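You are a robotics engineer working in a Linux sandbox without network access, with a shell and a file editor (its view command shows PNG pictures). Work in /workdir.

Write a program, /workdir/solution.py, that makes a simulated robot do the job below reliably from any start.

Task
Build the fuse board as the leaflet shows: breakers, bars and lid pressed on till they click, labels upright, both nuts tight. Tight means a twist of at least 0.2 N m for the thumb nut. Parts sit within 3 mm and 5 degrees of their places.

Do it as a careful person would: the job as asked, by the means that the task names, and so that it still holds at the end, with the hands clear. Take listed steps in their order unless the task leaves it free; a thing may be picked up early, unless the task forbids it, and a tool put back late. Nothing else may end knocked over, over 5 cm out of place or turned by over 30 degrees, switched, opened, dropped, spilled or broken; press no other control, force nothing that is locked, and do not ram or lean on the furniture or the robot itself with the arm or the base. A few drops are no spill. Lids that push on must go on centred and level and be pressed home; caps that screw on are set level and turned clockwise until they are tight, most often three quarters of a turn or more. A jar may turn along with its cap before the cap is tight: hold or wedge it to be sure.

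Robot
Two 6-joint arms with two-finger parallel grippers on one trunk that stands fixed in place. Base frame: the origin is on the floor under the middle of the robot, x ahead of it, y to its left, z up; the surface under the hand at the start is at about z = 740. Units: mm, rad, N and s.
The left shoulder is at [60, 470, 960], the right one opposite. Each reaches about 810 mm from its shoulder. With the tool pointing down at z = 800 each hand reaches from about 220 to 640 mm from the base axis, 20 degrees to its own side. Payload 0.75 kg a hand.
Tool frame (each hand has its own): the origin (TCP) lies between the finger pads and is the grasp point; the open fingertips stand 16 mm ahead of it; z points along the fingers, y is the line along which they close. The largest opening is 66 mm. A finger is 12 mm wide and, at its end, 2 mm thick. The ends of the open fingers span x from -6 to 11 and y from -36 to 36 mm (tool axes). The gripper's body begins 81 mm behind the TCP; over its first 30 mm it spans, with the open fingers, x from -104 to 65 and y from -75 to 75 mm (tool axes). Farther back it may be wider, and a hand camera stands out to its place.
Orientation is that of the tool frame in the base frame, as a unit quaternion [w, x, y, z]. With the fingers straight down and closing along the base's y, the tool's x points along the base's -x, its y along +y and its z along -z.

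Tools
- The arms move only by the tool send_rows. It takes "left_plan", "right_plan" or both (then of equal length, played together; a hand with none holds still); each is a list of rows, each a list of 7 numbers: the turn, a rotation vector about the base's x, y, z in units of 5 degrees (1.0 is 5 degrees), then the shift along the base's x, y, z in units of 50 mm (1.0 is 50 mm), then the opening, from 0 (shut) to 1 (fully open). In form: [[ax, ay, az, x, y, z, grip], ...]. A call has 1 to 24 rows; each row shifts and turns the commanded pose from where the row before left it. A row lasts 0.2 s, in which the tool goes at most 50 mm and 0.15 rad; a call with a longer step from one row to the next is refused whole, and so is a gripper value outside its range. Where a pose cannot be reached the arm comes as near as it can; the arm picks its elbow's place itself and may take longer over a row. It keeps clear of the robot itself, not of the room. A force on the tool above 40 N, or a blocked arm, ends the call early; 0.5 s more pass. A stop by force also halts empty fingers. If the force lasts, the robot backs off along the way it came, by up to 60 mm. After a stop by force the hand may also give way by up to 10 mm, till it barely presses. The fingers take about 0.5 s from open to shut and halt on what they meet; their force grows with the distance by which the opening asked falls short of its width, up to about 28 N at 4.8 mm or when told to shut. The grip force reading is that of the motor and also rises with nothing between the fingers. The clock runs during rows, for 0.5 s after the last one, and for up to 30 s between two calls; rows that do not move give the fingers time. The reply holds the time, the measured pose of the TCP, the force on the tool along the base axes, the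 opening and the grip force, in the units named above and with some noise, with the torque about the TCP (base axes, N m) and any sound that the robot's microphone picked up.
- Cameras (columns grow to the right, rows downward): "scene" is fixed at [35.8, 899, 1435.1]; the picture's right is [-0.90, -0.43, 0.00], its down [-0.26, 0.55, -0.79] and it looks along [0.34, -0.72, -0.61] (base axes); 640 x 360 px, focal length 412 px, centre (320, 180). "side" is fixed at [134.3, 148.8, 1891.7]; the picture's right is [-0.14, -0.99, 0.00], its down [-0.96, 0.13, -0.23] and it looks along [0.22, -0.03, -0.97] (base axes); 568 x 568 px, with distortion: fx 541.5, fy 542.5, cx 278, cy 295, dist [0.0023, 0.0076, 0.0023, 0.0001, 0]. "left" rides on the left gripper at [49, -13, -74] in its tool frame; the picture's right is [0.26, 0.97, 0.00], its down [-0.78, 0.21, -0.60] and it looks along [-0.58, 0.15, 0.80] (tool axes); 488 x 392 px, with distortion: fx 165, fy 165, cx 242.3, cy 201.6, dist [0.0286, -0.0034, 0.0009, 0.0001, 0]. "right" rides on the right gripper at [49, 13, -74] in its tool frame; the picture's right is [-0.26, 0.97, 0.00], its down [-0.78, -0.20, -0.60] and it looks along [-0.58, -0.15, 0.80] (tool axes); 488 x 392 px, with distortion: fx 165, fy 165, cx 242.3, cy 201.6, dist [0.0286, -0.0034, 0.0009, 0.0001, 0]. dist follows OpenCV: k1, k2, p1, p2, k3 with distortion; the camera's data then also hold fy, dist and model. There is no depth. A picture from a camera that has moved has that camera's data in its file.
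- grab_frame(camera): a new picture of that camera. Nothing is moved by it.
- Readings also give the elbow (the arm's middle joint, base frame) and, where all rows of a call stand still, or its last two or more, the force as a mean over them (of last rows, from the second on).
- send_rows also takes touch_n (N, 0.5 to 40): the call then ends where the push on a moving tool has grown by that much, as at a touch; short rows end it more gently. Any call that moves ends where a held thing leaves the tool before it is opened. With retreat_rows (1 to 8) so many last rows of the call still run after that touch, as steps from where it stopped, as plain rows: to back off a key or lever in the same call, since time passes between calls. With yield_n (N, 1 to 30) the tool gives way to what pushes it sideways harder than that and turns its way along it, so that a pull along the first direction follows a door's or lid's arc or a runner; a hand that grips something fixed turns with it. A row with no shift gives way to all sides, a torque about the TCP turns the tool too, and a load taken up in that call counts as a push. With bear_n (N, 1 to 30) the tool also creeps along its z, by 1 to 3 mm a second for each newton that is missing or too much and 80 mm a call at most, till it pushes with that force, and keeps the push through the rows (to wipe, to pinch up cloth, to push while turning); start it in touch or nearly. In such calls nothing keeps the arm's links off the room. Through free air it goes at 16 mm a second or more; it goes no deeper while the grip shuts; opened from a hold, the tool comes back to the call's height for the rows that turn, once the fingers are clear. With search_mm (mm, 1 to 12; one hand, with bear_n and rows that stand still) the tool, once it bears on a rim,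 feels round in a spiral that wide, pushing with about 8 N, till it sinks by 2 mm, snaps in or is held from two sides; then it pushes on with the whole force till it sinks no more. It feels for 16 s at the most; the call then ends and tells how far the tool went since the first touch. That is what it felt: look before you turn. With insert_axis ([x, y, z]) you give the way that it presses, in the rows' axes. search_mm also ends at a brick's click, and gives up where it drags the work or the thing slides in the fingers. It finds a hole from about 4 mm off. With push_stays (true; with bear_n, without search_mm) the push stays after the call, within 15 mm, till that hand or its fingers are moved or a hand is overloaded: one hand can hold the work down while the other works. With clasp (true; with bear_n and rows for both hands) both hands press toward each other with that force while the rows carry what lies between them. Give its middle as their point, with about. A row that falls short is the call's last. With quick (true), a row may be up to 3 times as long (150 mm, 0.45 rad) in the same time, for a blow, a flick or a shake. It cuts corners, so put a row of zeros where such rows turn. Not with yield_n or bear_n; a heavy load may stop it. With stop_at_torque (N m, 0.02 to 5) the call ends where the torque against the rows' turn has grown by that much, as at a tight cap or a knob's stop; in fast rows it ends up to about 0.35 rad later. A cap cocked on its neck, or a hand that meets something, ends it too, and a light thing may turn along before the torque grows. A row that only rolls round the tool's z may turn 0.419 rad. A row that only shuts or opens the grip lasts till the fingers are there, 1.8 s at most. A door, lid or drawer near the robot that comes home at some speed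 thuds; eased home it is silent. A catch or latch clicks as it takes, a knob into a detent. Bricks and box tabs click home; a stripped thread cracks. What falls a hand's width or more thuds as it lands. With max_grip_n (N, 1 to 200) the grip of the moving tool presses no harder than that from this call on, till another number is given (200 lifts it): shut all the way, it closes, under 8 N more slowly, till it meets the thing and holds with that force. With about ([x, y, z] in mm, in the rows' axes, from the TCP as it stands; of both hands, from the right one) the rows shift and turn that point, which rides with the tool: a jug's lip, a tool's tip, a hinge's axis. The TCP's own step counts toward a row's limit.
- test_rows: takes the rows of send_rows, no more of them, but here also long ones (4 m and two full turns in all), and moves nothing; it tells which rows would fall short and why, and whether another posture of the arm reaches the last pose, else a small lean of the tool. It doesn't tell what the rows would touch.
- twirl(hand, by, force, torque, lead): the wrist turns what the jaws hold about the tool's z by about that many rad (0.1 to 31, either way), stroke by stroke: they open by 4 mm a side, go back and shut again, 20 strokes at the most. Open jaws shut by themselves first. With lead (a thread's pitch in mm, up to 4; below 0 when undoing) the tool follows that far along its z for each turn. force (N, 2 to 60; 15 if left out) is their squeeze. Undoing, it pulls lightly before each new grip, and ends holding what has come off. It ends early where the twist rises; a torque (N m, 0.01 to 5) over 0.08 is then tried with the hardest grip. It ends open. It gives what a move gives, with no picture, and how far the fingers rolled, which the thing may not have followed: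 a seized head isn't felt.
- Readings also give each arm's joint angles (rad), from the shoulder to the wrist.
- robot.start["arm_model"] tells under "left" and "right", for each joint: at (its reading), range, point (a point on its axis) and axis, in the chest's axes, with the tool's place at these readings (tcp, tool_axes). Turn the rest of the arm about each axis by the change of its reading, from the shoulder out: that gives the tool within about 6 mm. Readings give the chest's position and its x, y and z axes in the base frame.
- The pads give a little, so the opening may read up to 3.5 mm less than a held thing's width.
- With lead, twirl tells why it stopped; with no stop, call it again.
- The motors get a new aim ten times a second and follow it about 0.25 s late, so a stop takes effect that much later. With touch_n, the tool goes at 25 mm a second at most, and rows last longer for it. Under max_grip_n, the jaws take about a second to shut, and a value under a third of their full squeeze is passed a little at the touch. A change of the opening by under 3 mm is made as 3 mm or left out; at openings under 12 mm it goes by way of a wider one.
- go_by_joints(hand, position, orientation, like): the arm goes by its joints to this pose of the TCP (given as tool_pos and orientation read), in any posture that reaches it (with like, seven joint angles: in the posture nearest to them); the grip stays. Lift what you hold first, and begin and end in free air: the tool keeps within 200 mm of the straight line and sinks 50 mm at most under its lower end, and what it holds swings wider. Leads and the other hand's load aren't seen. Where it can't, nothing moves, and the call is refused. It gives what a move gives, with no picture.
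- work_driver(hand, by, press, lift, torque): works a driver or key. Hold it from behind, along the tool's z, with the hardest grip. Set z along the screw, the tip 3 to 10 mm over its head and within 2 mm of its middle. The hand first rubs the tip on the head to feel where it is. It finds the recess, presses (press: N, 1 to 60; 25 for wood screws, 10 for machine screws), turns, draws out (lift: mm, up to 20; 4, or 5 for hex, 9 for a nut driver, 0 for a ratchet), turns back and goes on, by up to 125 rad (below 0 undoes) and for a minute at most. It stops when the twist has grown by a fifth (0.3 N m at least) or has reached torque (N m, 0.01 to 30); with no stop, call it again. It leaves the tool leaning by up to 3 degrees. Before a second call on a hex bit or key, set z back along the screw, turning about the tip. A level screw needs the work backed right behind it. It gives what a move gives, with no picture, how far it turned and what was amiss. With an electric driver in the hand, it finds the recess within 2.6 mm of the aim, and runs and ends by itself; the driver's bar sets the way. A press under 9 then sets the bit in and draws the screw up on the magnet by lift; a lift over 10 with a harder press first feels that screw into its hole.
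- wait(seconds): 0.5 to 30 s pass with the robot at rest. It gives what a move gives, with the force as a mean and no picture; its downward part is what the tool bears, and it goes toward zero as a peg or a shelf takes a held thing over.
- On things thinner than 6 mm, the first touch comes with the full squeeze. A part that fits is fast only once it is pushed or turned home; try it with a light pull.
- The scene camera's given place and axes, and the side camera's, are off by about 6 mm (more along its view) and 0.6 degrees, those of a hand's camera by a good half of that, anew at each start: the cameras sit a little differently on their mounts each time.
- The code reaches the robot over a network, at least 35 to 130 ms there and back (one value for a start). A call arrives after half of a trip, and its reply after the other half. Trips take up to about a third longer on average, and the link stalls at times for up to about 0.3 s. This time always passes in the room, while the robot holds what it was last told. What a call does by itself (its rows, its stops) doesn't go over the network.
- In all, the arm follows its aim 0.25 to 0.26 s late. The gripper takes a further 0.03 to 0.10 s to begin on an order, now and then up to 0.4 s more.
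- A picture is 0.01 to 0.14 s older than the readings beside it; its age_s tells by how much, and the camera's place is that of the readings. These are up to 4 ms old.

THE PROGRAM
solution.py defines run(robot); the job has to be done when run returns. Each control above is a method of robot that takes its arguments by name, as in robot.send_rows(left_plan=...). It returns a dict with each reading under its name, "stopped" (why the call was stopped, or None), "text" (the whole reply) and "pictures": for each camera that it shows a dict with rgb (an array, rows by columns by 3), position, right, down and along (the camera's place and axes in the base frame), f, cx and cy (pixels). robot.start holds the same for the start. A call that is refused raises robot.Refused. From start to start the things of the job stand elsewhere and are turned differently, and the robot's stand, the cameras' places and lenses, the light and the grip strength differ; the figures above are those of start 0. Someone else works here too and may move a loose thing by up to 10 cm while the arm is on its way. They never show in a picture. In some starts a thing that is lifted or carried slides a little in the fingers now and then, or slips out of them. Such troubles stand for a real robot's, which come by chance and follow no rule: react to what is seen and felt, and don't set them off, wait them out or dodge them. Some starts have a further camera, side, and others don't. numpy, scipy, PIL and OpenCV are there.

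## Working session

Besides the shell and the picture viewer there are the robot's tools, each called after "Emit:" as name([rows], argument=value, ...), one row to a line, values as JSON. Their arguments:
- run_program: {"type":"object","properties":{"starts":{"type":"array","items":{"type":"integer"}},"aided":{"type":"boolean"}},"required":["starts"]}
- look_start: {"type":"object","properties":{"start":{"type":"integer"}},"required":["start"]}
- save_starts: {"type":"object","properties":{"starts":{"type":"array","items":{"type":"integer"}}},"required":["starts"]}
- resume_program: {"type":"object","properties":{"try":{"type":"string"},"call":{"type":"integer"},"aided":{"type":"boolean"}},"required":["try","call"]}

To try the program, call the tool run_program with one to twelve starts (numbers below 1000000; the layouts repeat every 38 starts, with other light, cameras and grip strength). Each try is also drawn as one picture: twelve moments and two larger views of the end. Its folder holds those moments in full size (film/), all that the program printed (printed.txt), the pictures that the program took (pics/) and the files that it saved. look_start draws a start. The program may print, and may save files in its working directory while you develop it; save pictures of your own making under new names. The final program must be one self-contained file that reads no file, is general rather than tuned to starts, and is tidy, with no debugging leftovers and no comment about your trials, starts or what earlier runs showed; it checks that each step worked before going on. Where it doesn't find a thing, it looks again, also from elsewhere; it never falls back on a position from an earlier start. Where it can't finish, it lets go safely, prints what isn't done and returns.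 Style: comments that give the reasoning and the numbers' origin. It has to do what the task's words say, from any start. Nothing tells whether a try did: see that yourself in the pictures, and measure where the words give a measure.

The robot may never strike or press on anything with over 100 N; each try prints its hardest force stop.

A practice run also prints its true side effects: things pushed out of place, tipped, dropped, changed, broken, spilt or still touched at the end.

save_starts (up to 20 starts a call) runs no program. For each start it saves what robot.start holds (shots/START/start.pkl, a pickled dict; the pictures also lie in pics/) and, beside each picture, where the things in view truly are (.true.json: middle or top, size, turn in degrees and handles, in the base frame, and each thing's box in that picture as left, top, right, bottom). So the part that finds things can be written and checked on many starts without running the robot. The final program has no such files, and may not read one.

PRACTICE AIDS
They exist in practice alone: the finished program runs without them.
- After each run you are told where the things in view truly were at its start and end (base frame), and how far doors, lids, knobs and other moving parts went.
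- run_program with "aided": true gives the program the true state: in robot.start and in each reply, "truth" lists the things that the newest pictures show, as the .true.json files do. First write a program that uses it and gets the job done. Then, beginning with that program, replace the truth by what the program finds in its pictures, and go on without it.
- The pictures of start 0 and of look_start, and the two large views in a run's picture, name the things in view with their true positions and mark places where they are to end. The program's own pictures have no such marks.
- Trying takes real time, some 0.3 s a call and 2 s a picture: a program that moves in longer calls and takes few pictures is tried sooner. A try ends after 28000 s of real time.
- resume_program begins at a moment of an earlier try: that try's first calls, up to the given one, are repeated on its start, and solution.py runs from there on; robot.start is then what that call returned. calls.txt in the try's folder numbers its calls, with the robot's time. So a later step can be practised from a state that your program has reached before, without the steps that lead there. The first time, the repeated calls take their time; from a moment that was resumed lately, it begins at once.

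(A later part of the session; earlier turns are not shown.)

```bash
cd /workdir; cat src/35_belief.py; sed -n '92,$p' src/45_scene.py; cat src/48_room.py
```

```text
# ---------------------------------------------------------------- what is known, and how well

class Belief:
    """A Kalman filter over the corrections of frames. The frames hold the means; this holds their covariance."""

    def __init__(self):
        self.slots, self.P, self.moved = {}, np.zeros((0, 0)), np.zeros(0)

    def admit(self, frame, spread, pivot=None):
        """Takes a frame in, or forgets all that was known of it, and leaves it uncertain by spread."""
        if frame not in self.slots:
            self.slots[frame] = slice(len(self.P), len(self.P) + len(spread))
            self.P, self.moved = np.pad(self.P, (0, len(spread))), np.pad(self.moved, (0, len(spread)))
        slot = self.slots[frame]
        self.P[slot], self.P[:, slot] = 0, 0
        self.loosen(frame, spread, pivot)

    def loosen(self, frame, spread, pivot=None):
        """Adds to a frame's doubt. It may have turned about its origin, or about a pivot in its parent's frame."""
        slot, root = self.slots[frame], np.diag(spread)
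        if pivot is not None:
            root[:3, 3:] = np.cross(root[3:, 3:], frame.local[:3, 3] - pivot).T
        self.P[slot, slot] += root @ root.T

    def fade(self, frame, kept, spread):
        """Keeps only a share of what is known of each of a frame's numbers; the rest is drawn anew."""
        slot = self.slots[frame]
        self.P[slot] *= kept[:, None]
        self.P[:, slot] *= kept
        self.loosen(frame, spread * np.sqrt(1 - kept ** 2))

    def memory(self):
        return self.P.copy(), {frame: frame.mean for frame in self.slots}

    def recall(self, memory):
        self.P, self.moved[:] = memory[0].copy(), 0
        for frame, mean in memory[1].items():
            frame.mean = mean

    def twists(self, frame):
        """How each unknown moves a frame, through its own pose or those of its parents."""
        J = np.zeros((6, len(self.P)))
        while frame is not None:
            if frame in self.slots:
                J[:, self.slots[frame]] = frame.twists()
            frame = frame.parent
        return J

    def doubt(self, frame, other, point):
        """The standard deviation in mm of a point on one frame, seen from another."""
        J = self.twists(frame) - self.twists(other)
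        J = J[:3] + np.cross(J[3:].T, point).T
        return np.sqrt(np.trace(J @ self.P @ J.T))

    def apply(self, step):
        for frame, slot in self.slots.items():
            if frame.local is not None:
                frame.correct(step[slot])
        self.moved += step

    def lead(self, frame, other, T):
        """Starts the next fit with frame at pose T relative to other, by the likeliest corrections."""
        for _ in range(3):
            J, p = self.twists(frame) - self.twists(other), frame.T[:3, 3]
            J[:3] += np.cross(J[3:].T, p).T
            slack = np.diag(spreads(0.3, 0.1) ** 2)
            self.apply(self.P @ J.T @ np.linalg.solve(J @ self.P @ J.T + slack, gap(frame.T, other.T @ T)))

    def seek(self, view, things, sought, step, tries=1500):
        """A coarse search for things that move as one, over all the poses that their doubt allows."""
        edges, frame = Edges(view, things, sought), sought[0]
        if edges.sure.sum() < 25:
            return 0
        J, back = self.twists(frame) - self.twists(view.camera), inv(view.T)
        J[:3] += np.cross(J[3:].T, view.T[:3, 3]).T
        J = np.kron(np.eye(2), back[:3, :3]) @ J
        root = np.linalg.cholesky(J @ self.P @ J.T + 1e-10 * np.eye(6))
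        leaders, width = np.zeros((1, 6)), np.median(self.widths(edges, 60))
        for k in range(6):
            parents = leaders[np.arange(tries // 3 if k else tries) % len(leaders)]
            draws = np.vstack([leaders, parents + step * dice.normal(size=parents.shape)])
            moves = pose(rot(draws @ root[3:].T), draws @ root[:3].T)
            marks = edges.contrast(moves, np.clip(width * step / 5, 1.2, 7)) - 0.003 * dot(draws, draws)
            leaders, step = draws[np.argsort(-marks)[:24 >> k // 2]], step * (0.55 if k else 0.35)
        self.lead(frame, view.camera, moves[marks.argmax()] @ back @ frame.T)
        return marks.max()

    def fit(self, views, things, sought, widest=10.0, rounds=3):
        """Corrects all frames till the edges of the sought things lie on those in the views. Returns the edges."""
        eye, H = np.eye(len(self.P)), np.zeros_like(self.P)
        for k in range(rounds):
            if k in (0, rounds - 1):
                edges = [Edges(view, things, sought) for view in views]
            # The search is as wide as a point's place is in doubt, and narrows to 1.7 px in the last round.
            widths = [1.7 * (self.widths(e, widest) / 1.7) ** (1 - k / (rounds - 1)) for e in edges]
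            for e, width in zip(edges, widths):
                e.match(width)
            for _ in range(3):
                H, b = np.zeros_like(self.P), np.zeros(len(self.P))
                for e, width in zip(edges, widths):
                    self.gather(e, width, H, b)
                self.apply(np.linalg.solve(eye + self.P @ H, self.P @ (b + H @ self.moved)) - self.moved)
        self.P = np.linalg.solve(eye + self.P @ H, self.P)
        self.P = (self.P + self.P.T) / 2
        self.moved[:] = 0
        return edges

    def widths(self, edges, widest):
        edges.target = edges.aim()[1]
        J, camera = edges.errors()[1], self.twists(edges.view.camera)
        variance = np.zeros(len(J))
        for index in np.unique(edges.who):
            D, mine = self.twists(edges.cast[index]) - camera, edges.who == index
            variance[mine] = dot(J[mine] @ (D @ self.P @ D.T), J[mine])
        return np.clip(2 * np.sqrt(variance + 0.6), 1.7, widest)

    def gather(self, edges, width, H, b):
        """Adds one picture's share to the normal equations, thing by thing."""
        (error, J), camera = edges.errors(), self.twists(edges.view.camera)
        # Neighbouring points err alike, so each counts as if good to 0.7 px; far matches count ever less.
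        weight = edges.weight / 0.7 ** 2 / (1 + (error / (0.5 * width)) ** 2) ** 2
        for index in np.unique(edges.who):
            thing, mine = edges.cast[index], edges.who == index
            D = self.twists(thing) - camera
            info, push = J[mine].T @ (J[mine] * weight[mine, None]), -J[mine].T @ (weight * error)[mine]
            # Light and the shapes' faults bias a thing's edges as a whole, by about 0.15 mm.
            bias = np.diag([0.15] * 3 + [0.15 / thing.shape.radius] * 3)
            bias[:3, 3:] = np.cross(thing.middle, bias[3:, 3:]).T
            damp = np.linalg.inv(np.eye(6) + info @ bias @ bias.T)
            H += D.T @ (damp @ info) @ D
            b += D.T @ (damp @ push)


    def lost(self):
        return [part for part in self.parts if part.local is None]

    @property
    def built(self):
        return self.fixed + [part for part in self.parts if part.seat is not None]

    @property
    def popped(self):
        """How many of the parts that have clicked in are out of their catches again."""
        return max(sum(FITS[part.kind].clicks for part in self.parts if part.seat) - self.caught, 0)

    def share(self, edges):
        """How much of the edges of what is built was found; where little of them shows, it counts as a half."""
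        shown, matched = sum(edges.agreement(thing) for thing in self.built)
        return (matched + 40) / (shown + 80)

    def merit(self, edges, places):
        """How well a picture is explained, in points of edge. Those of loose parts, whose places are less sure,
        count less. To have the base or the housing far from their former places costs up to 100."""
        built, loose = (sum(edges.agreement(thing)[1] for thing in things) for things in (self.built, self.loose))
        jump = max(norm((frame.T - T)[:3, 3]) for frame, T in zip((self.base, self.housing), places))
        return built + 0.3 * loose - min(jump ** 2 / 2, 100) * self.surveyed

    # Three reasons for a picture to fit badly. Each adds to the doubt and returns the things to seek as one.

    def arm_misjudged(self, hand):
        self.belief.loosen(hand.tool, np.repeat([0.7 * DEG, 0], 6))
        self.belief.loosen(hand.mount, spreads(0.5, 0.1))
        self.belief.loosen(self.base, spreads((4, 4, 1), (0.03, 0.03, 0.2)))
        return self.built

    def mat_slid(self, hand):
        self.belief.loosen(hand.tool, np.repeat([0, 0.003], 6))
        self.belief.loosen(self.housing, spreads((1, 1, 0), (0, 0, 0.4)))
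        for frame in self.base, self.table:
            self.belief.loosen(frame, spreads((10, 10, 0), (0, 0, 1.5)), np.zeros(3))
        return [thing for thing in self.built if thing is not self.table]

    def housing_slid(self, hand):
        self.belief.loosen(hand.tool, np.repeat([0, 0.003], 6))
        self.belief.loosen(self.housing, spreads((8, 8, 1), (0.7, 0.5, 4)))
        return [thing for thing in self.built if thing not in (self.mat, self.table)]

    def register(self, view, sought):
        """Finds things that move as one in a picture, while they are still much in doubt. Tells how well."""
        belief, found = self.belief, []
        before = belief.memory()
        for attempt in range(4 if self.surveyed else 12):
            belief.recall(before)
            # The cover passes for the housing in a blurred picture, so the search starts from several places.
            if attempt:
                belief.apply(dice.multivariate_normal(belief.moved, belief.P, check_valid='ignore'))
            for step in (0.8, 0.25):
                belief.seek(view, self.things, sought, step)
            found.append((self.share(belief.fit([view], self.things, self.built, 4)[0]), belief.memory()))
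            if found[-1][0] > 0.56:
                break
        share, after = max(found, key=lambda entry: entry[0])
        belief.recall(after if share > 0.42 else before)
        return share

    def see(self, hand, picture):
        """Corrects the hand and all things that its picture shows. Returns the edges that were sought.
        The camera's place is reckoned from the tool's reading, by which the arm is also steered."""
        belief, tool = self.belief, hand.tool
        kept = 0.9 * np.exp(-norm(tool.q - hand.seen_at) / 0.5)
        belief.fade(tool, np.repeat([1, kept], 6), WANDER)
        tool.wander, hand.seen_at = tool.wander * kept, tool.q
        view = View(picture, hand.mount, first_gain(picture) if hand.gain is None else hand.gain, hand.fingers())
        sought = self.things
        if hand.pictures == 0:
            belief.seek(view, [], view.riders[:2], 1.2)
            belief.fit([view], [], view.riders[:2], 3)
        if hand.pictures < 4 and hand.held is None:
            sought += view.riders[:2]
        if belief.doubt(hand.mount, self.bench, place(view.T, Z * 200)) > 6:
            self.register(view, self.built)
        before, places = belief.memory(), (self.base.T, self.housing.T)
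        edges = belief.fit([view], self.things, sought)[0]
        share = self.share(edges)
        # With all in place, half of the edges or more are found; in the first pictures, from afar, fewer.
        if share < (0.45 if self.surveyed else 0.3):
            readings = [(self.merit(edges, places), belief.memory(), edges)]
            for reason in (self.mat_slid, self.housing_slid) if self.surveyed else (self.arm_misjudged,):
                belief.recall(before)
                if self.register(view, reason(hand)) > share + 0.11:
                    edges = belief.fit([view], self.things, sought)[0]
                    readings.append((self.merit(edges, places), belief.memory(), edges))
            _, after, edges = max(readings, key=lambda reading: reading[0])
            belief.recall(after)
        if hand.pictures < 4:
            hand.gain = self.true_gain(view)
            view.balance(hand.gain)
        if hand.pictures < 2:
            # The first pictures are taken from afar, where a wrong edge is easily matched.
            self.arm_misjudged(hand)
        hand.pictures += 1
        return edges

    def true_gain(self, view):
        """The gains that give the mat its known colour, averaged with those of the pictures before."""
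        grid, _, colour, tones = view.render(self.things, 8)
        mat = colour == COLOUR['mat']
        if mat.sum() < 100:
            return view.gain
        return np.sqrt(view.gain * np.median(tones[mat] / (view.read(grid, view.raw)[mat] + 0.5), 0))


# ---------------------------------------------------------------- room for the hand

def gripper_balls():
    """Balls that fill the gripper: middle in the tool's frame, radius, and the finger (1, -1) that carries it."""
    finger = [(17, 14.5, -48, 11), (10, 16, -70, 12), (-10, 16, -70, 12)]
    for z in (15.5, 12, 8, 3, -3, -10, -18, -26, -35, -45, -55):
        back, front, inner, outer = (np.interp(-z, (-15.75, 35, 57), ends) for ends in
                                     ((-2.35, -20.7, -28.5), (7.55, 17.8, 18), (0, 5, 6.5), (1.4, 23.1, 24)))
        r = min(int((15.75 - z) / 12), 4)
        finger += [(x, y, z, r) for x in np.linspace(back + r, front - r, int((front - back) / (6 + 2 * r)) + 2)
                   for y in (inner + r, outer - r)]
    rail = [(x, y, -96, 15) for x in (-10, 10) for y in range(-60, 61, 20)]
    camera = [ball for side in (1, -1) for ball in ((54, 14 * side, -82, 17), (32, 10 * side, -95, 15))]
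    # Across from the camera a box of 42 x 42 x 23 mm stands out on a bracket, tilted by 25 degrees.
    body = [(-87.4 - 0.9 * a, y, -115 + 0.42 * a, 14) for a in (-13, 0, 13) for y in (-13, 0, 13)]
    body += [(-50, 0, -140, 20), (0, 0, -140, 38), (0, 0, -200, 45)]
    balls = np.array([(x, side * y, z, r, side) for x, y, z, r in finger for side in (1, -1)]
                     + [(*ball, 0) for ball in rail + camera + body], np.float32)
    return balls[:, :3], balls[:, 3].astype(np.int32), balls[:, 4]


BALLS, RADII, CARRIERS = gripper_balls()
# The jaws open by at least this much more than what they hold: twice the error of a move on either side.
PLAY = 6
# The room that a hand may have to spare, in steps.
SPARES = 0, 2, 4, 7


def balls_at(opening):
    return BALLS + np.multiply.outer(np.multiply.outer(opening, CARRIERS / 2), Y).astype(np.float32)


def clear_of(shape, poses, opening):
    """For hands at some poses in a shape's frame: whether they keep clear of it."""
    points = place(poses, balls_at(min(opening, OPEN)))
    return (shape.outside(points.reshape(-1, 3)).reshape(len(poses), -1) > RADII + 0.3).all(1)


class Room(Relief):
    """A relief with copies in which all things have grown sideways by 0 to 60 mm."""

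    def __init__(self, things):
        super().__init__(things)
        self.grown = np.empty((61, *self.map.shape), np.uint8)
        self.grown[0] = np.clip(self.map + 10.5, 0, 255)
        for k in range(60):
            # Crosses and squares by turns add up to an octagon.
            kernel = cv2.getStructuringElement(cv2.MORPH_RECT if k % 2 else cv2.MORPH_CROSS, (3, 3))
            self.grown[k + 1] = cv2.dilate(self.grown[k], kernel)

    def headroom(self, points, radii, spare):
        """How far the lowest of some balls is above whatever is under it or within spare mm of that."""
        return (points[..., 2] - radii + 10 - self.grown[(radii + spare, *self.cells(points))]).min(-1)

    def leeway(self, T, openings):
        """For hands at many poses: how many of the steps of spare room each has. None means that it collides."""
        steps = np.zeros(len(T), int)
        for first in range(0, len(T), 1000):
            some = np.arange(first, min(first + 1000, len(T)))
            points = place(T[some].astype(np.float32), balls_at(openings[some]))
            for spare in SPARES:
                free = self.headroom(points, RADII, spare) > 0.3
                some, points = some[free], points[free]
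                steps[some] += 1
        return steps
```

```bash
cd /workdir; cat src/47_find.py
```

```text
# ---------------------------------------------------------------- finding the parts

# How far a paint's hue strays, as a share of its brightness. Metals mirror their surroundings.
STRAY = np.array([{'mat': .02, 'smoke': .03, 'wood': .04, 'white': .03, 'grey': .03, 'steel': .04, 'brass': .09,
                   'copper': .09}.get(name, .06) for name in PAINT], np.float32)
# The least and most brightness of a face that looks up and of one that doesn't, as shares of its paint's.
SHADES = np.log([[{'brass': (.4, 1.7), 'copper': (.55, 1.5), 'mat': (.55, 1.2), 'smoke': (.8, 1.15),
                   'black': (.4, 1.7)}.get(name, (.68, 1.3)) for name in PAINT],
                 [{'brass': (.3, 1.3), 'smoke': (.65, 1.05), 'black': (.25, 1.2)}.get(name, (.3, .95))
                  for name in PAINT]]).astype(np.float32)
# The lid lets this share of what is under it show through. It adds a grey, which is brighter in the lamp's glare.
LID_CLEAR, LID_GREYS = 0.42, np.float32([(48, 47, 44), (110, 112, 124)])
# The ways in which a part can rest on the flat, as turns from upright.
UPRIGHT, ON_SIDE, ON_BACK = [np.eye(3)], [rot(X * np.pi / 2), rot(X * -np.pi / 2)], [rot(X * np.pi)]
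ON_END = [rot(Y * np.pi / 2), rot(Y * -np.pi / 2)]
# A comb that has tipped over rests on its spine's edge and the tips of its teeth.
ON_TEETH = [rot(Y * 54 * DEG)]
RESTS = {'grommet': UPRIGHT + ON_END[:1], 'neutral': UPRIGHT + ON_END[:1], 'earth': UPRIGHT + ON_END[:1],
         'sleeve': UPRIGHT + ON_SIDE[:1], 'nut': UPRIGHT, 'cover': UPRIGHT, 'lid': UPRIGHT,
         'comb': UPRIGHT + ON_END[1:] + ON_TEETH, **{kind: UPRIGHT + ON_SIDE for kind in MODULES}}
# And those that a part only comes to by a fall.
MISHAPS = {'grommet': ON_SIDE[:1], 'neutral': ON_SIDE[:1] + ON_BACK, 'earth': ON_SIDE[:1] + ON_BACK, 'sleeve': [],
           'nut': ON_SIDE[:1] + ON_BACK, 'cover': [], 'lid': [], 'comb': ON_BACK,
           **{kind: ON_END for kind in MODULES}}
# The paint by which each kind is first picked out.
TELLTALE = {'grommet': 'black', 'neutral': 'blue', 'earth': 'green', 'sleeve': 'black', 'nut': 'brass',
            'comb': 'copper', 'cover': 'white', 'lid': 'smoke', **{k: sort[1] for k, sort in MODULES.items()}}
# Poses that look much like a part's true one: a module turned about, the comb off by a tooth, the lid off along.
HALF_TURN = pose(rot(Z * np.pi))
LOOK_ALIKES = {'comb': [pose(p=Y * y) for y in (-18, 18)], 'lid': [pose(p=Y * y) for y in (-10, 10)],
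               **{kind: [HALF_TURN] for kind in MODULES if kind != 'blank'}}
# The large and plain come first, so that a small part isn't seen in a piece or a shadow of another.
TIERS = (['cover'], ['main', 'trip', 'orange', 'blue', 'green'], ['blank'], ['comb', 'neutral', 'earth'], ['nut'],
         ['grommet', 'sleeve'], ['lid'])
# A gain or loss in likelihood below this may come from a sliver at the edge of a picture.
CLEAR_GAIN = 100
# The doubt about a part that rests on level ground.
RESTING = spreads((3, 3, 0.3), (0.5, 0.5, 5))
# A true find mostly shows over 0.6 of its edges, a false one under 0.5. Less is put up with at last.
BARS = 0.6, 0.52, 0.4


def edge_share(part, agreement):
    """The share of a part's edges that was found. Those of the clear lid are faint, so it is given more."""
    share = agreement[1] / (agreement[0] + 10)
    return 0.75 * share + 0.2 if part.kind == 'lid' else share


class Relief:
    """The height of the table and of some things on it, on a grid of 1 mm that reaches from trunk to leaflet."""

    def __init__(self, things):
        self.corner = np.array([-440, -640])
        self.map = np.full((760, 1320), MAT[2][0], np.float32)
        pieces = [place(thing.T, corners) for thing in things
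                  for corners, solid in zip(thing.shape.corners, thing.shape.solid) if solid]
        for corners in sorted(pieces, key=lambda corners: corners[:, 2].max()):
            outline = cv2.convexHull(((corners[:, :2] - self.corner)[:, ::-1] * 16).astype(np.int32))
            cv2.fillConvexPoly(self.map, outline, corners[:, 2].max(), cv2.LINE_4, 4)

    def cells(self, points):
        return tuple(np.clip(points[..., k] - self.corner[k] + 0.5, 0, self.map.shape[k] - 1).astype(np.int32)
                     for k in (0, 1))

    def under(self, points):
        return self.map[self.cells(points)]

    def footing(self, shape, poses):
        """Points on a shape and the ground under them, 2 mm inward: a part may lie right beside a step."""
        points = place(poses, shape.skin)
        return points, self.under(points + 2 * unit((place(poses, shape.middle)[..., None, :] - points) * (1, 1, 0)))

    def level(self, shape, poses):
        return np.ptp(self.footing(shape, poses)[1], axis=-1) < 1

    def settle(self, shape, rests, poses):
        """Poses let down till the shape touches. On level ground it also falls into the nearest way of resting."""
        ups = np.array(rests)[:, 2]
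        up = np.einsum('kij,kj->ki', poses[:, :3, :3], ups[(poses[:, 2, :3] @ ups.T).argmax(1)])
        turn = unit(np.cross(up, Z)) * (np.arccos(np.clip(up[:, 2], -1, 1)) * self.level(shape, poses))[:, None]
        poses = nudged(poses @ pose(p=shape.middle), np.c_[0 * turn, turn]) @ pose(p=-shape.middle)
        points, ground = self.footing(shape, poses)
        return shifted(poses, Z * (ground - points[..., 2]).max(-1)[:, None])


def pixel_worth(depth):
    """A close view tells more than a far one, but far less than its many pixels would have it."""
    return np.minimum(depth / 250, 1) ** 1.5


class Evidence:
    """For every second pixel of a view: the log likelihood of each paint, on a face that looks up or not."""

    def __init__(self, view):
        self.view, self.layers = view, {}
        grid = np.stack(np.meshgrid(np.arange(0, view.width, 2), np.arange(0, view.height, 2)), -1)
        self.columns, self.slopes = grid.shape[1], view.slopes(grid)
        self.pixels = view.image[::2, ::2].reshape(-1, 3)
        self.burnt = (view.raw[::2, ::2].max(2) > 245).ravel()
        self.likely = np.stack([self.likelihood(paint, k) for k, paint in enumerate(RGB)], 1)
        # What lies beyond the known things may have any colour. So may a nut's side, where it mirrors the ground.
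        self.likely[:, COLOUR['none']] = -1
        self.likely[:, COLOUR['mirror']] = np.maximum(self.likely[:, COLOUR['brass']], [[-2], [-1]])

    def likelihood(self, paint, k):
        along, bright = dot(self.pixels, unit(paint)), norm(self.pixels, axis=1)
        stray = (STRAY[k] + 0.1 * self.burnt).astype(np.float32)
        hue = (bright ** 2 - along ** 2) / (2.5 + stray * bright) ** 2
        shade = np.log((along + 1) / norm(paint, axis=-1))
        low, high = SHADES[:, k, :1], SHADES[:, k, 1:]
        beyond = (np.maximum(low - shade, 0) + np.maximum(shade - high, 0)) / 0.15
        # A paint that strays further claims each colour less. A few pixels fit nothing: glints, print, edges.
        return np.log(np.exp(-0.5 * (hue + beyond ** 2)) * (0.04 / stray) + 0.04)

    def layer(self, thing, T):
        """The pixels that a thing covers at a pose in the camera's frame, with its depth and paint at each."""
        depth, who, colour, normal = trace([(thing, T)], self.slopes)
        hit = np.flatnonzero(who == 0)
        return hit, depth[hit], colour[hit] + len(RGB) * (normal[hit] @ self.view.T[2, :3] < 0.7)

    def explain(self, things):
        """Notes the depth of the known things and how well their paints fit, pixel by pixel."""
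        count = len(self.slopes)
        self.depth, paint = np.full(count, np.inf, np.float32), np.zeros(count, int)
        for thing, T in self.view.cast_of(things):
            if thing not in self.layers or np.abs(self.layers[thing][0] - T).max() > 0.002:
                self.layers[thing] = T, *self.layer(thing, T)
            _, hit, depth, paints = self.layers[thing]
            nearer = depth < self.depth[hit]
            self.depth[hit[nearer]], paint[hit[nearer]] = depth[nearer], paints[nearer]
        through = LID_CLEAR * RGB[paint % len(RGB)]
        plain, glaring = (self.likelihood(through + grey, COLOUR['smoke']) for grey in LID_GREYS)
        self.likely[:, COLOUR['smoke']] = np.where(paint == COLOUR['none'], -1, np.maximum(plain, glaring - 0.5))
        self.fits = self.likely.reshape(-1, count)[paint, np.arange(count)]

    def judge(self, thing):
        """How much better the picture is explained with a part than without, and the area that it shows; then
        both for its telltale paint alone."""
        hit, depth, paints = self.layer(thing, inv(self.view.T) @ thing.T)
        worth = 4 * pixel_worth(depth) * (depth < self.depth[hit] + 1)
        better = worth * (self.likely.reshape(-1, len(self.fits))[paints, hit] - self.fits[hit])
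        telling = paints % len(RGB) == COLOUR[TELLTALE[thing.kind]]
        return better.sum(), worth.sum(), better @ telling, worth @ telling

    def weigh(self, shape, poses):
        """The same for a shape at many poses, roughly: from the spots on its faces."""
        T = (inv(self.view.T) @ poses).astype(np.float32)
        gain, shown = np.zeros((2, len(T)))
        middle = place(T, shape.middle)
        reach = shape.radius * self.view.f[0] / np.maximum(middle[:, 2], 1)
        some = np.flatnonzero((middle[:, 2] > 10) & self.view.shows(self.view.pixels(middle), -1.5 * reach))
        T, turns = T[some], T[some, :3, :3].swapaxes(1, 2)
        spots = shape.spots.astype(np.float32) @ turns + T[:, None, :3, 3]
        slant = -dot(shape.facing.astype(np.float32) @ turns, spots)
        which, spot = np.nonzero((slant > 0) & (spots[..., 2] > 10))
        spots, slant = spots[which, spot], slant[which, spot]
        pixels = self.view.pixels(spots)
        inside = self.view.shows(pixels, 1.5)
        u, v = (pixels / 2 + 0.5).astype(int).T * inside
        index = v * self.columns + u
        area = (shape.areas[spot] * slant * self.view.f[0] ** 2 / spots[:, 2] ** 3
                * (inside & (spots[:, 2] < self.depth[index] + 3)))
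        aside = (poses[some, 2, :3] @ shape.facing.T)[which, spot] < 0.7
        better = self.likely[aside.astype(int), shape.tints[spot], index] - self.fits[index]
        worth = area * pixel_worth(spots[:, 2])
        gain[some], shown[some] = np.bincount(which, worth * better, len(T)), np.bincount(which, worth, len(T))
        return gain, shown

    def seeds(self, colour, count):
        """Rays through pixels that this paint fits better than the known things do, and where they meet those."""
        better = self.likely[:, COLOUR[colour]].max(0) - self.fits
        better = cv2.erode(better.reshape(-1, self.columns), np.ones((2, 2))).ravel()
        some = np.flatnonzero((better > 1) & np.isfinite(self.depth) & (self.depth > 95))
        some = dice.permutation(some)[:count]
        rays = np.c_[self.slopes[some], np.ones(len(some))] @ self.view.T[:3, :3].T
        return rays, self.view.T[2, 3] + rays[:, 2] * self.depth[some]


class Search:
    """Seeks parts in some views by their paint, among the things that are known."""

    def __init__(self, scene, evidence, fallen=False):
        self.scene, self.evidence, self.relief = scene, evidence, Relief(scene.built)
        self.rests = {kind: RESTS[kind] + MISHAPS[kind] * fallen for kind in RESTS}

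    def explain(self, things):
        for e in self.evidence:
            e.explain([*things, self.scene.leaflet])

    def weigh(self, kind, poses):
        return sum(np.array(e.weigh(SHAPES[kind], poses)) for e in self.evidence)

    def judge(self, thing):
        return sum(np.array(e.judge(thing)) for e in self.evidence)

    def trials(self, kind, count):
        """Resting poses that put a spot of the kind's telltale paint on a pixel of that paint."""
        shape, poses = SHAPES[kind], [np.zeros((0, 4, 4))]
        marks = shape.spots[shape.tints == COLOUR[TELLTALE[kind]]]
        for e in self.evidence:
            rays, grounds = e.seeds(TELLTALE[kind], count)
            if not len(rays):
                continue
            rays, grounds = (np.repeat(a, min(count // len(a), 30), 0) for a in (rays, grounds))
            R = spin(2, dice.uniform(0, 7, len(rays))) @ dice.choice(self.rests[kind], len(rays))
            T = pose(R, Z * (np.clip(grounds, -8, 80) - (R @ shape.hull.T)[:, 2].min(1))[:, None])
            mark, eye = place(T, dice.choice(marks, len(rays))[:, None])[:, 0], e.view.T[:3, 3]
            poses.append(shifted(T, eye + rays * ((mark[:, 2] - eye[2]) / rays[:, 2])[:, None] - mark))
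        poses = np.vstack(poses)
        x, y, _ = place(poses, shape.middle).T
        return poses[(x > TABLE[0][0] - 10) & (x < 240) & (y > TABLE[1][0]) & (y < TABLE[1][1])]

    def polish(self, kind, poses):
        """The resting pose near the given ones that explains the pictures best."""
        shape, rests = SHAPES[kind], self.rests[kind]
        centre, back = pose(p=shape.middle), pose(p=-shape.middle)

        def settle(middles):
            return self.relief.settle(shape, rests, middles @ back) @ centre

        def score(middles):
            # Of two poses that fit alike, the one that tips less is the likelier.
            gain, shown = self.weigh(kind, middles @ back)
            tipped = np.arccos(np.clip(middles[:, 2, :3] @ np.array(rests)[:, 2].T, -1, 1)).min(1)
            return gain - shown * (0.15 * tipped + 3 * np.maximum(tipped - 0.6, 0))

        tip, step = min(10, 300 / shape.radius), 3 + shape.radius / 15
        middles = climb(score, settle(poses @ centre), spreads((step, step, 0), (tip, tip, 14)), 3, 10, 14, settle)
        return climb(score, middles[:30], spreads((2.5, 2.5, 0), (tip, tip, 5)), 4, 5, 20, settle)[0] @ back

    def offers(self, kind, places):
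        """Poses for a part of this kind at so many likely places."""
        shape, found = SHAPES[kind], []
        poses = self.trials(kind, 2000 // (len(self.evidence) + 1) + 400)
        if len(poses):
            poses = poses[np.argsort(-self.weigh(kind, poses)[0])]
        for _ in range(places):
            if not len(poses):
                break
            near = norm(place(poses - poses[0], shape.middle), axis=1) < max(0.55 * shape.radius, 24)
            # Each way of resting is tried by itself, or the first to fit well would crowd out a better one.
            rest = (poses[:, 2, :3] @ np.array(self.rests[kind])[:, 2].T).argmax(1)
            found += [Thing(kind, self.polish(kind, poses[near & (rest == k)][:40])) for k in np.unique(rest[near])]
            poses = poses[~near]
        return found

    def mark(self, thing):
        """How good a find is, or zero if it is none. A clean fit counts for more than a wide one."""
        gain, shown, telling, painted = self.judge(thing)
        # Behind the mat, the leaflet's grey foot passes for the lid.
        if thing.kind == 'lid' and thing.middle[0] > MAT[0][1]:
            return 0
        if gain < max(0.5 * shown, CLEAR_GAIN) or telling < 0.3 * painted or self.overlaps(thing.shape, thing.T):
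            return 0
        return gain * np.sqrt(gain / shown)

    def overlaps(self, shape, T):
        """Whether a shape at T would reach deep into another thing, or lie under one."""
        core = place(T, shape.middle + 0.6 * (shape.spots - shape.middle))
        above = place(T, shape.middle) + np.outer(np.arange(0, 40, 2), Z)
        return any((thing.shape.outside(place(inv(thing.T), points)) < 0).mean() > most
                   for thing in self.scene.things + [self.scene.leaflet] for points, most in ((core, 0.15), (above, 0)))

    def likeliest(self, part):
        """A part's pose, or a look-alike of it if that fits the paints better; the edges fit both."""
        poses = [part.T] + [part.T @ slip for slip in LOOK_ALIKES.get(part.kind, [])]
        return max(poses, key=lambda T: self.judge(Thing(part.kind, T))[0])

    def fit(self, part, T):
        """Puts a part at a rough pose and makes that exact by its edges. Returns the share of them that is there."""
        belief, level = self.scene.belief, self.relief.level(part.shape, T)
        part.local, part.parent = T, self.scene.bench
        for _ in range(3):
            belief.admit(part, RESTING if level else spreads(3, 8))
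            edges = belief.fit([e.view for e in self.evidence], self.scene.things, [part], 8, 4)
            T, part.local = part.local, self.likeliest(part)
            if np.allclose(T, part.local):
                break
        belief.loosen(part, spreads((1, 1, 0.2), (0.3, 0.3, 2)) if level else spreads(2, 3))
        return edge_share(part, sum(e.agreement(part) for e in edges))

    def take(self, part, poses, least):
        """Puts a part at the one of some rough poses that fits best, if well enough. Tells whether it did."""
        belief, found = self.scene.belief, []
        before = belief.memory()
        for T in poses:
            belief.recall(before)
            found.append((self.fit(part, T), belief.memory()))
        share, after = max(found, key=lambda entry: entry[0])
        belief.recall(after if share >= least else before)
        if share < least:
            part.local = None
        return share >= least

    def tumbled(self, nut):
        """All the ways in which a nut may rest where it is."""
        R = np.vstack([UPRIGHT, ON_BACK, spin(2, np.arange(0, 360, 20) * DEG) @ ON_SIDE[0]])
        return self.relief.settle(nut.shape, self.rests['nut'], pose(R, place(nut.T, WHEEL) - R @ WHEEL))

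    def find(self, parts, bars=BARS):
        """Places those of the lost parts that the pictures show."""
        for kinds, least in itertools.product(TIERS, bars):
            waiting = [part for part in parts if part.kind in kinds and part.local is None]
            if not waiting:
                continue
            self.explain(self.scene.things)
            offers = []
            for kind in sorted({part.kind for part in waiting}):
                offers += self.offers(kind, 1 + sum(TELLTALE[part.kind] == TELLTALE[kind] for part in waiting))
            for mark, offer in sorted(((self.mark(o), o) for o in offers), key=lambda entry: -entry[0]):
                part = next((part for part in waiting if part.kind == offer.kind and part.local is None), None)
                # The board has paint and edges of all sorts, so a find on it has to fit better.
                bar = least + 0.12 * (self.relief.under(offer.middle) > 1)
                if part and mark and self.mark(offer) > 0.5 * mark and self.take(part, [offer.T], bar):
                    self.explain(self.scene.things)
```

```bash
cd /workdir; ls; wc -l src/*; head -60 src/10_base.py; cat dev/mk.py
```

```text
__pycache__
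dev
lib0.py
pics
py
runs
shots
solution.py
src
src_013
src_014
src_015
src_016
src_018
src_019
src_020
start0
v
    84 src/10_base.py
   118 src/20_shape.py
   128 src/25_parts.py
   286 src/30_sight.py
   133 src/35_belief.py
   119 src/40_arm.py
   198 src/45_scene.py
   317 src/47_find.py
    67 src/48_room.py
   213 src/50_motion.py
   256 src/60_plan.py
   843 src/70_job.py
  2762 total
import collections
import contextlib
import functools
import itertools
import re

import cv2
import numpy as np
from scipy.spatial import ConvexHull
from scipy.spatial.transform import Rotation

X, Y, Z = np.eye(3)
DEG = np.pi / 180
norm = np.linalg.norm
dice = np.random.default_rng(0)


# ---------------------------------------------------------------- poses

def rot(vector):
    """Matrix of a rotation vector, or matrices of several."""
    vector = np.asarray(vector, float)
    return cv2.Rodrigues(vector)[0] if vector.ndim == 1 else Rotation.from_rotvec(vector).as_matrix()


def turn_of(R):
    """Rotation vector of a matrix, or of the matrix in a pose."""
    return Rotation.from_matrix(R[..., :3, :3]).as_rotvec()


def pose(R=np.eye(3), p=(0, 0, 0)):
    """A pose as a 4 x 4 matrix. This and the functions below also take stacks of poses."""
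    T = np.zeros(np.broadcast_shapes(np.shape(R)[:-2], np.shape(p)[:-1]) + (4, 4))
    T[..., :3, :3], T[..., :3, 3], T[..., 3, 3] = R, p, 1
    return T


def inv(T):
    R = T[..., :3, :3].swapaxes(-1, -2)
    return pose(R, -(R @ T[..., :3, 3:])[..., 0])


def place(T, points):
    """Points carried by a pose."""
    shift = T[:3, 3] if T.ndim == 2 else T[:, None, :3, 3] if np.ndim(points) > 1 else T[:, :3, 3]
    return points @ T[..., :3, :3].swapaxes(-1, -2) + shift


def nudged(T, step):
    """A pose shifted by step[:3] and turned about its own origin by step[3:], in the outer frame's axes."""
    return pose(rot(step[..., 3:]) @ T[..., :3, :3], T[..., :3, 3] + step[..., :3])


def shifted(T, shift):
    return pose(T[..., :3, :3], T[..., :3, 3] + shift)


def gap(A, B):
    """The step that nudges A into B."""
    return np.r_[B[:3, 3] - A[:3, 3], turn_of(B[:3, :3] @ A[:3, :3].T)]
import glob,sys,types
def source(upto='99'):
    return ''.join(open(f).read() for f in sorted(glob.glob('/workdir/src/*.py')) if f.split('/')[-1][:2]<=upto)
def load(upto='99'):
    import types;m=types.ModuleType("sol");sys.modules["sol"]=m;g=m.__dict__
    for f in sorted(glob.glob('/workdir/src/*.py')):
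        if f.split('/')[-1][:2]<=upto: exec(compile(open(f).read(),f,'exec'),g)
    return {k:v for k,v in g.items() if not k.startswith("__")}
```

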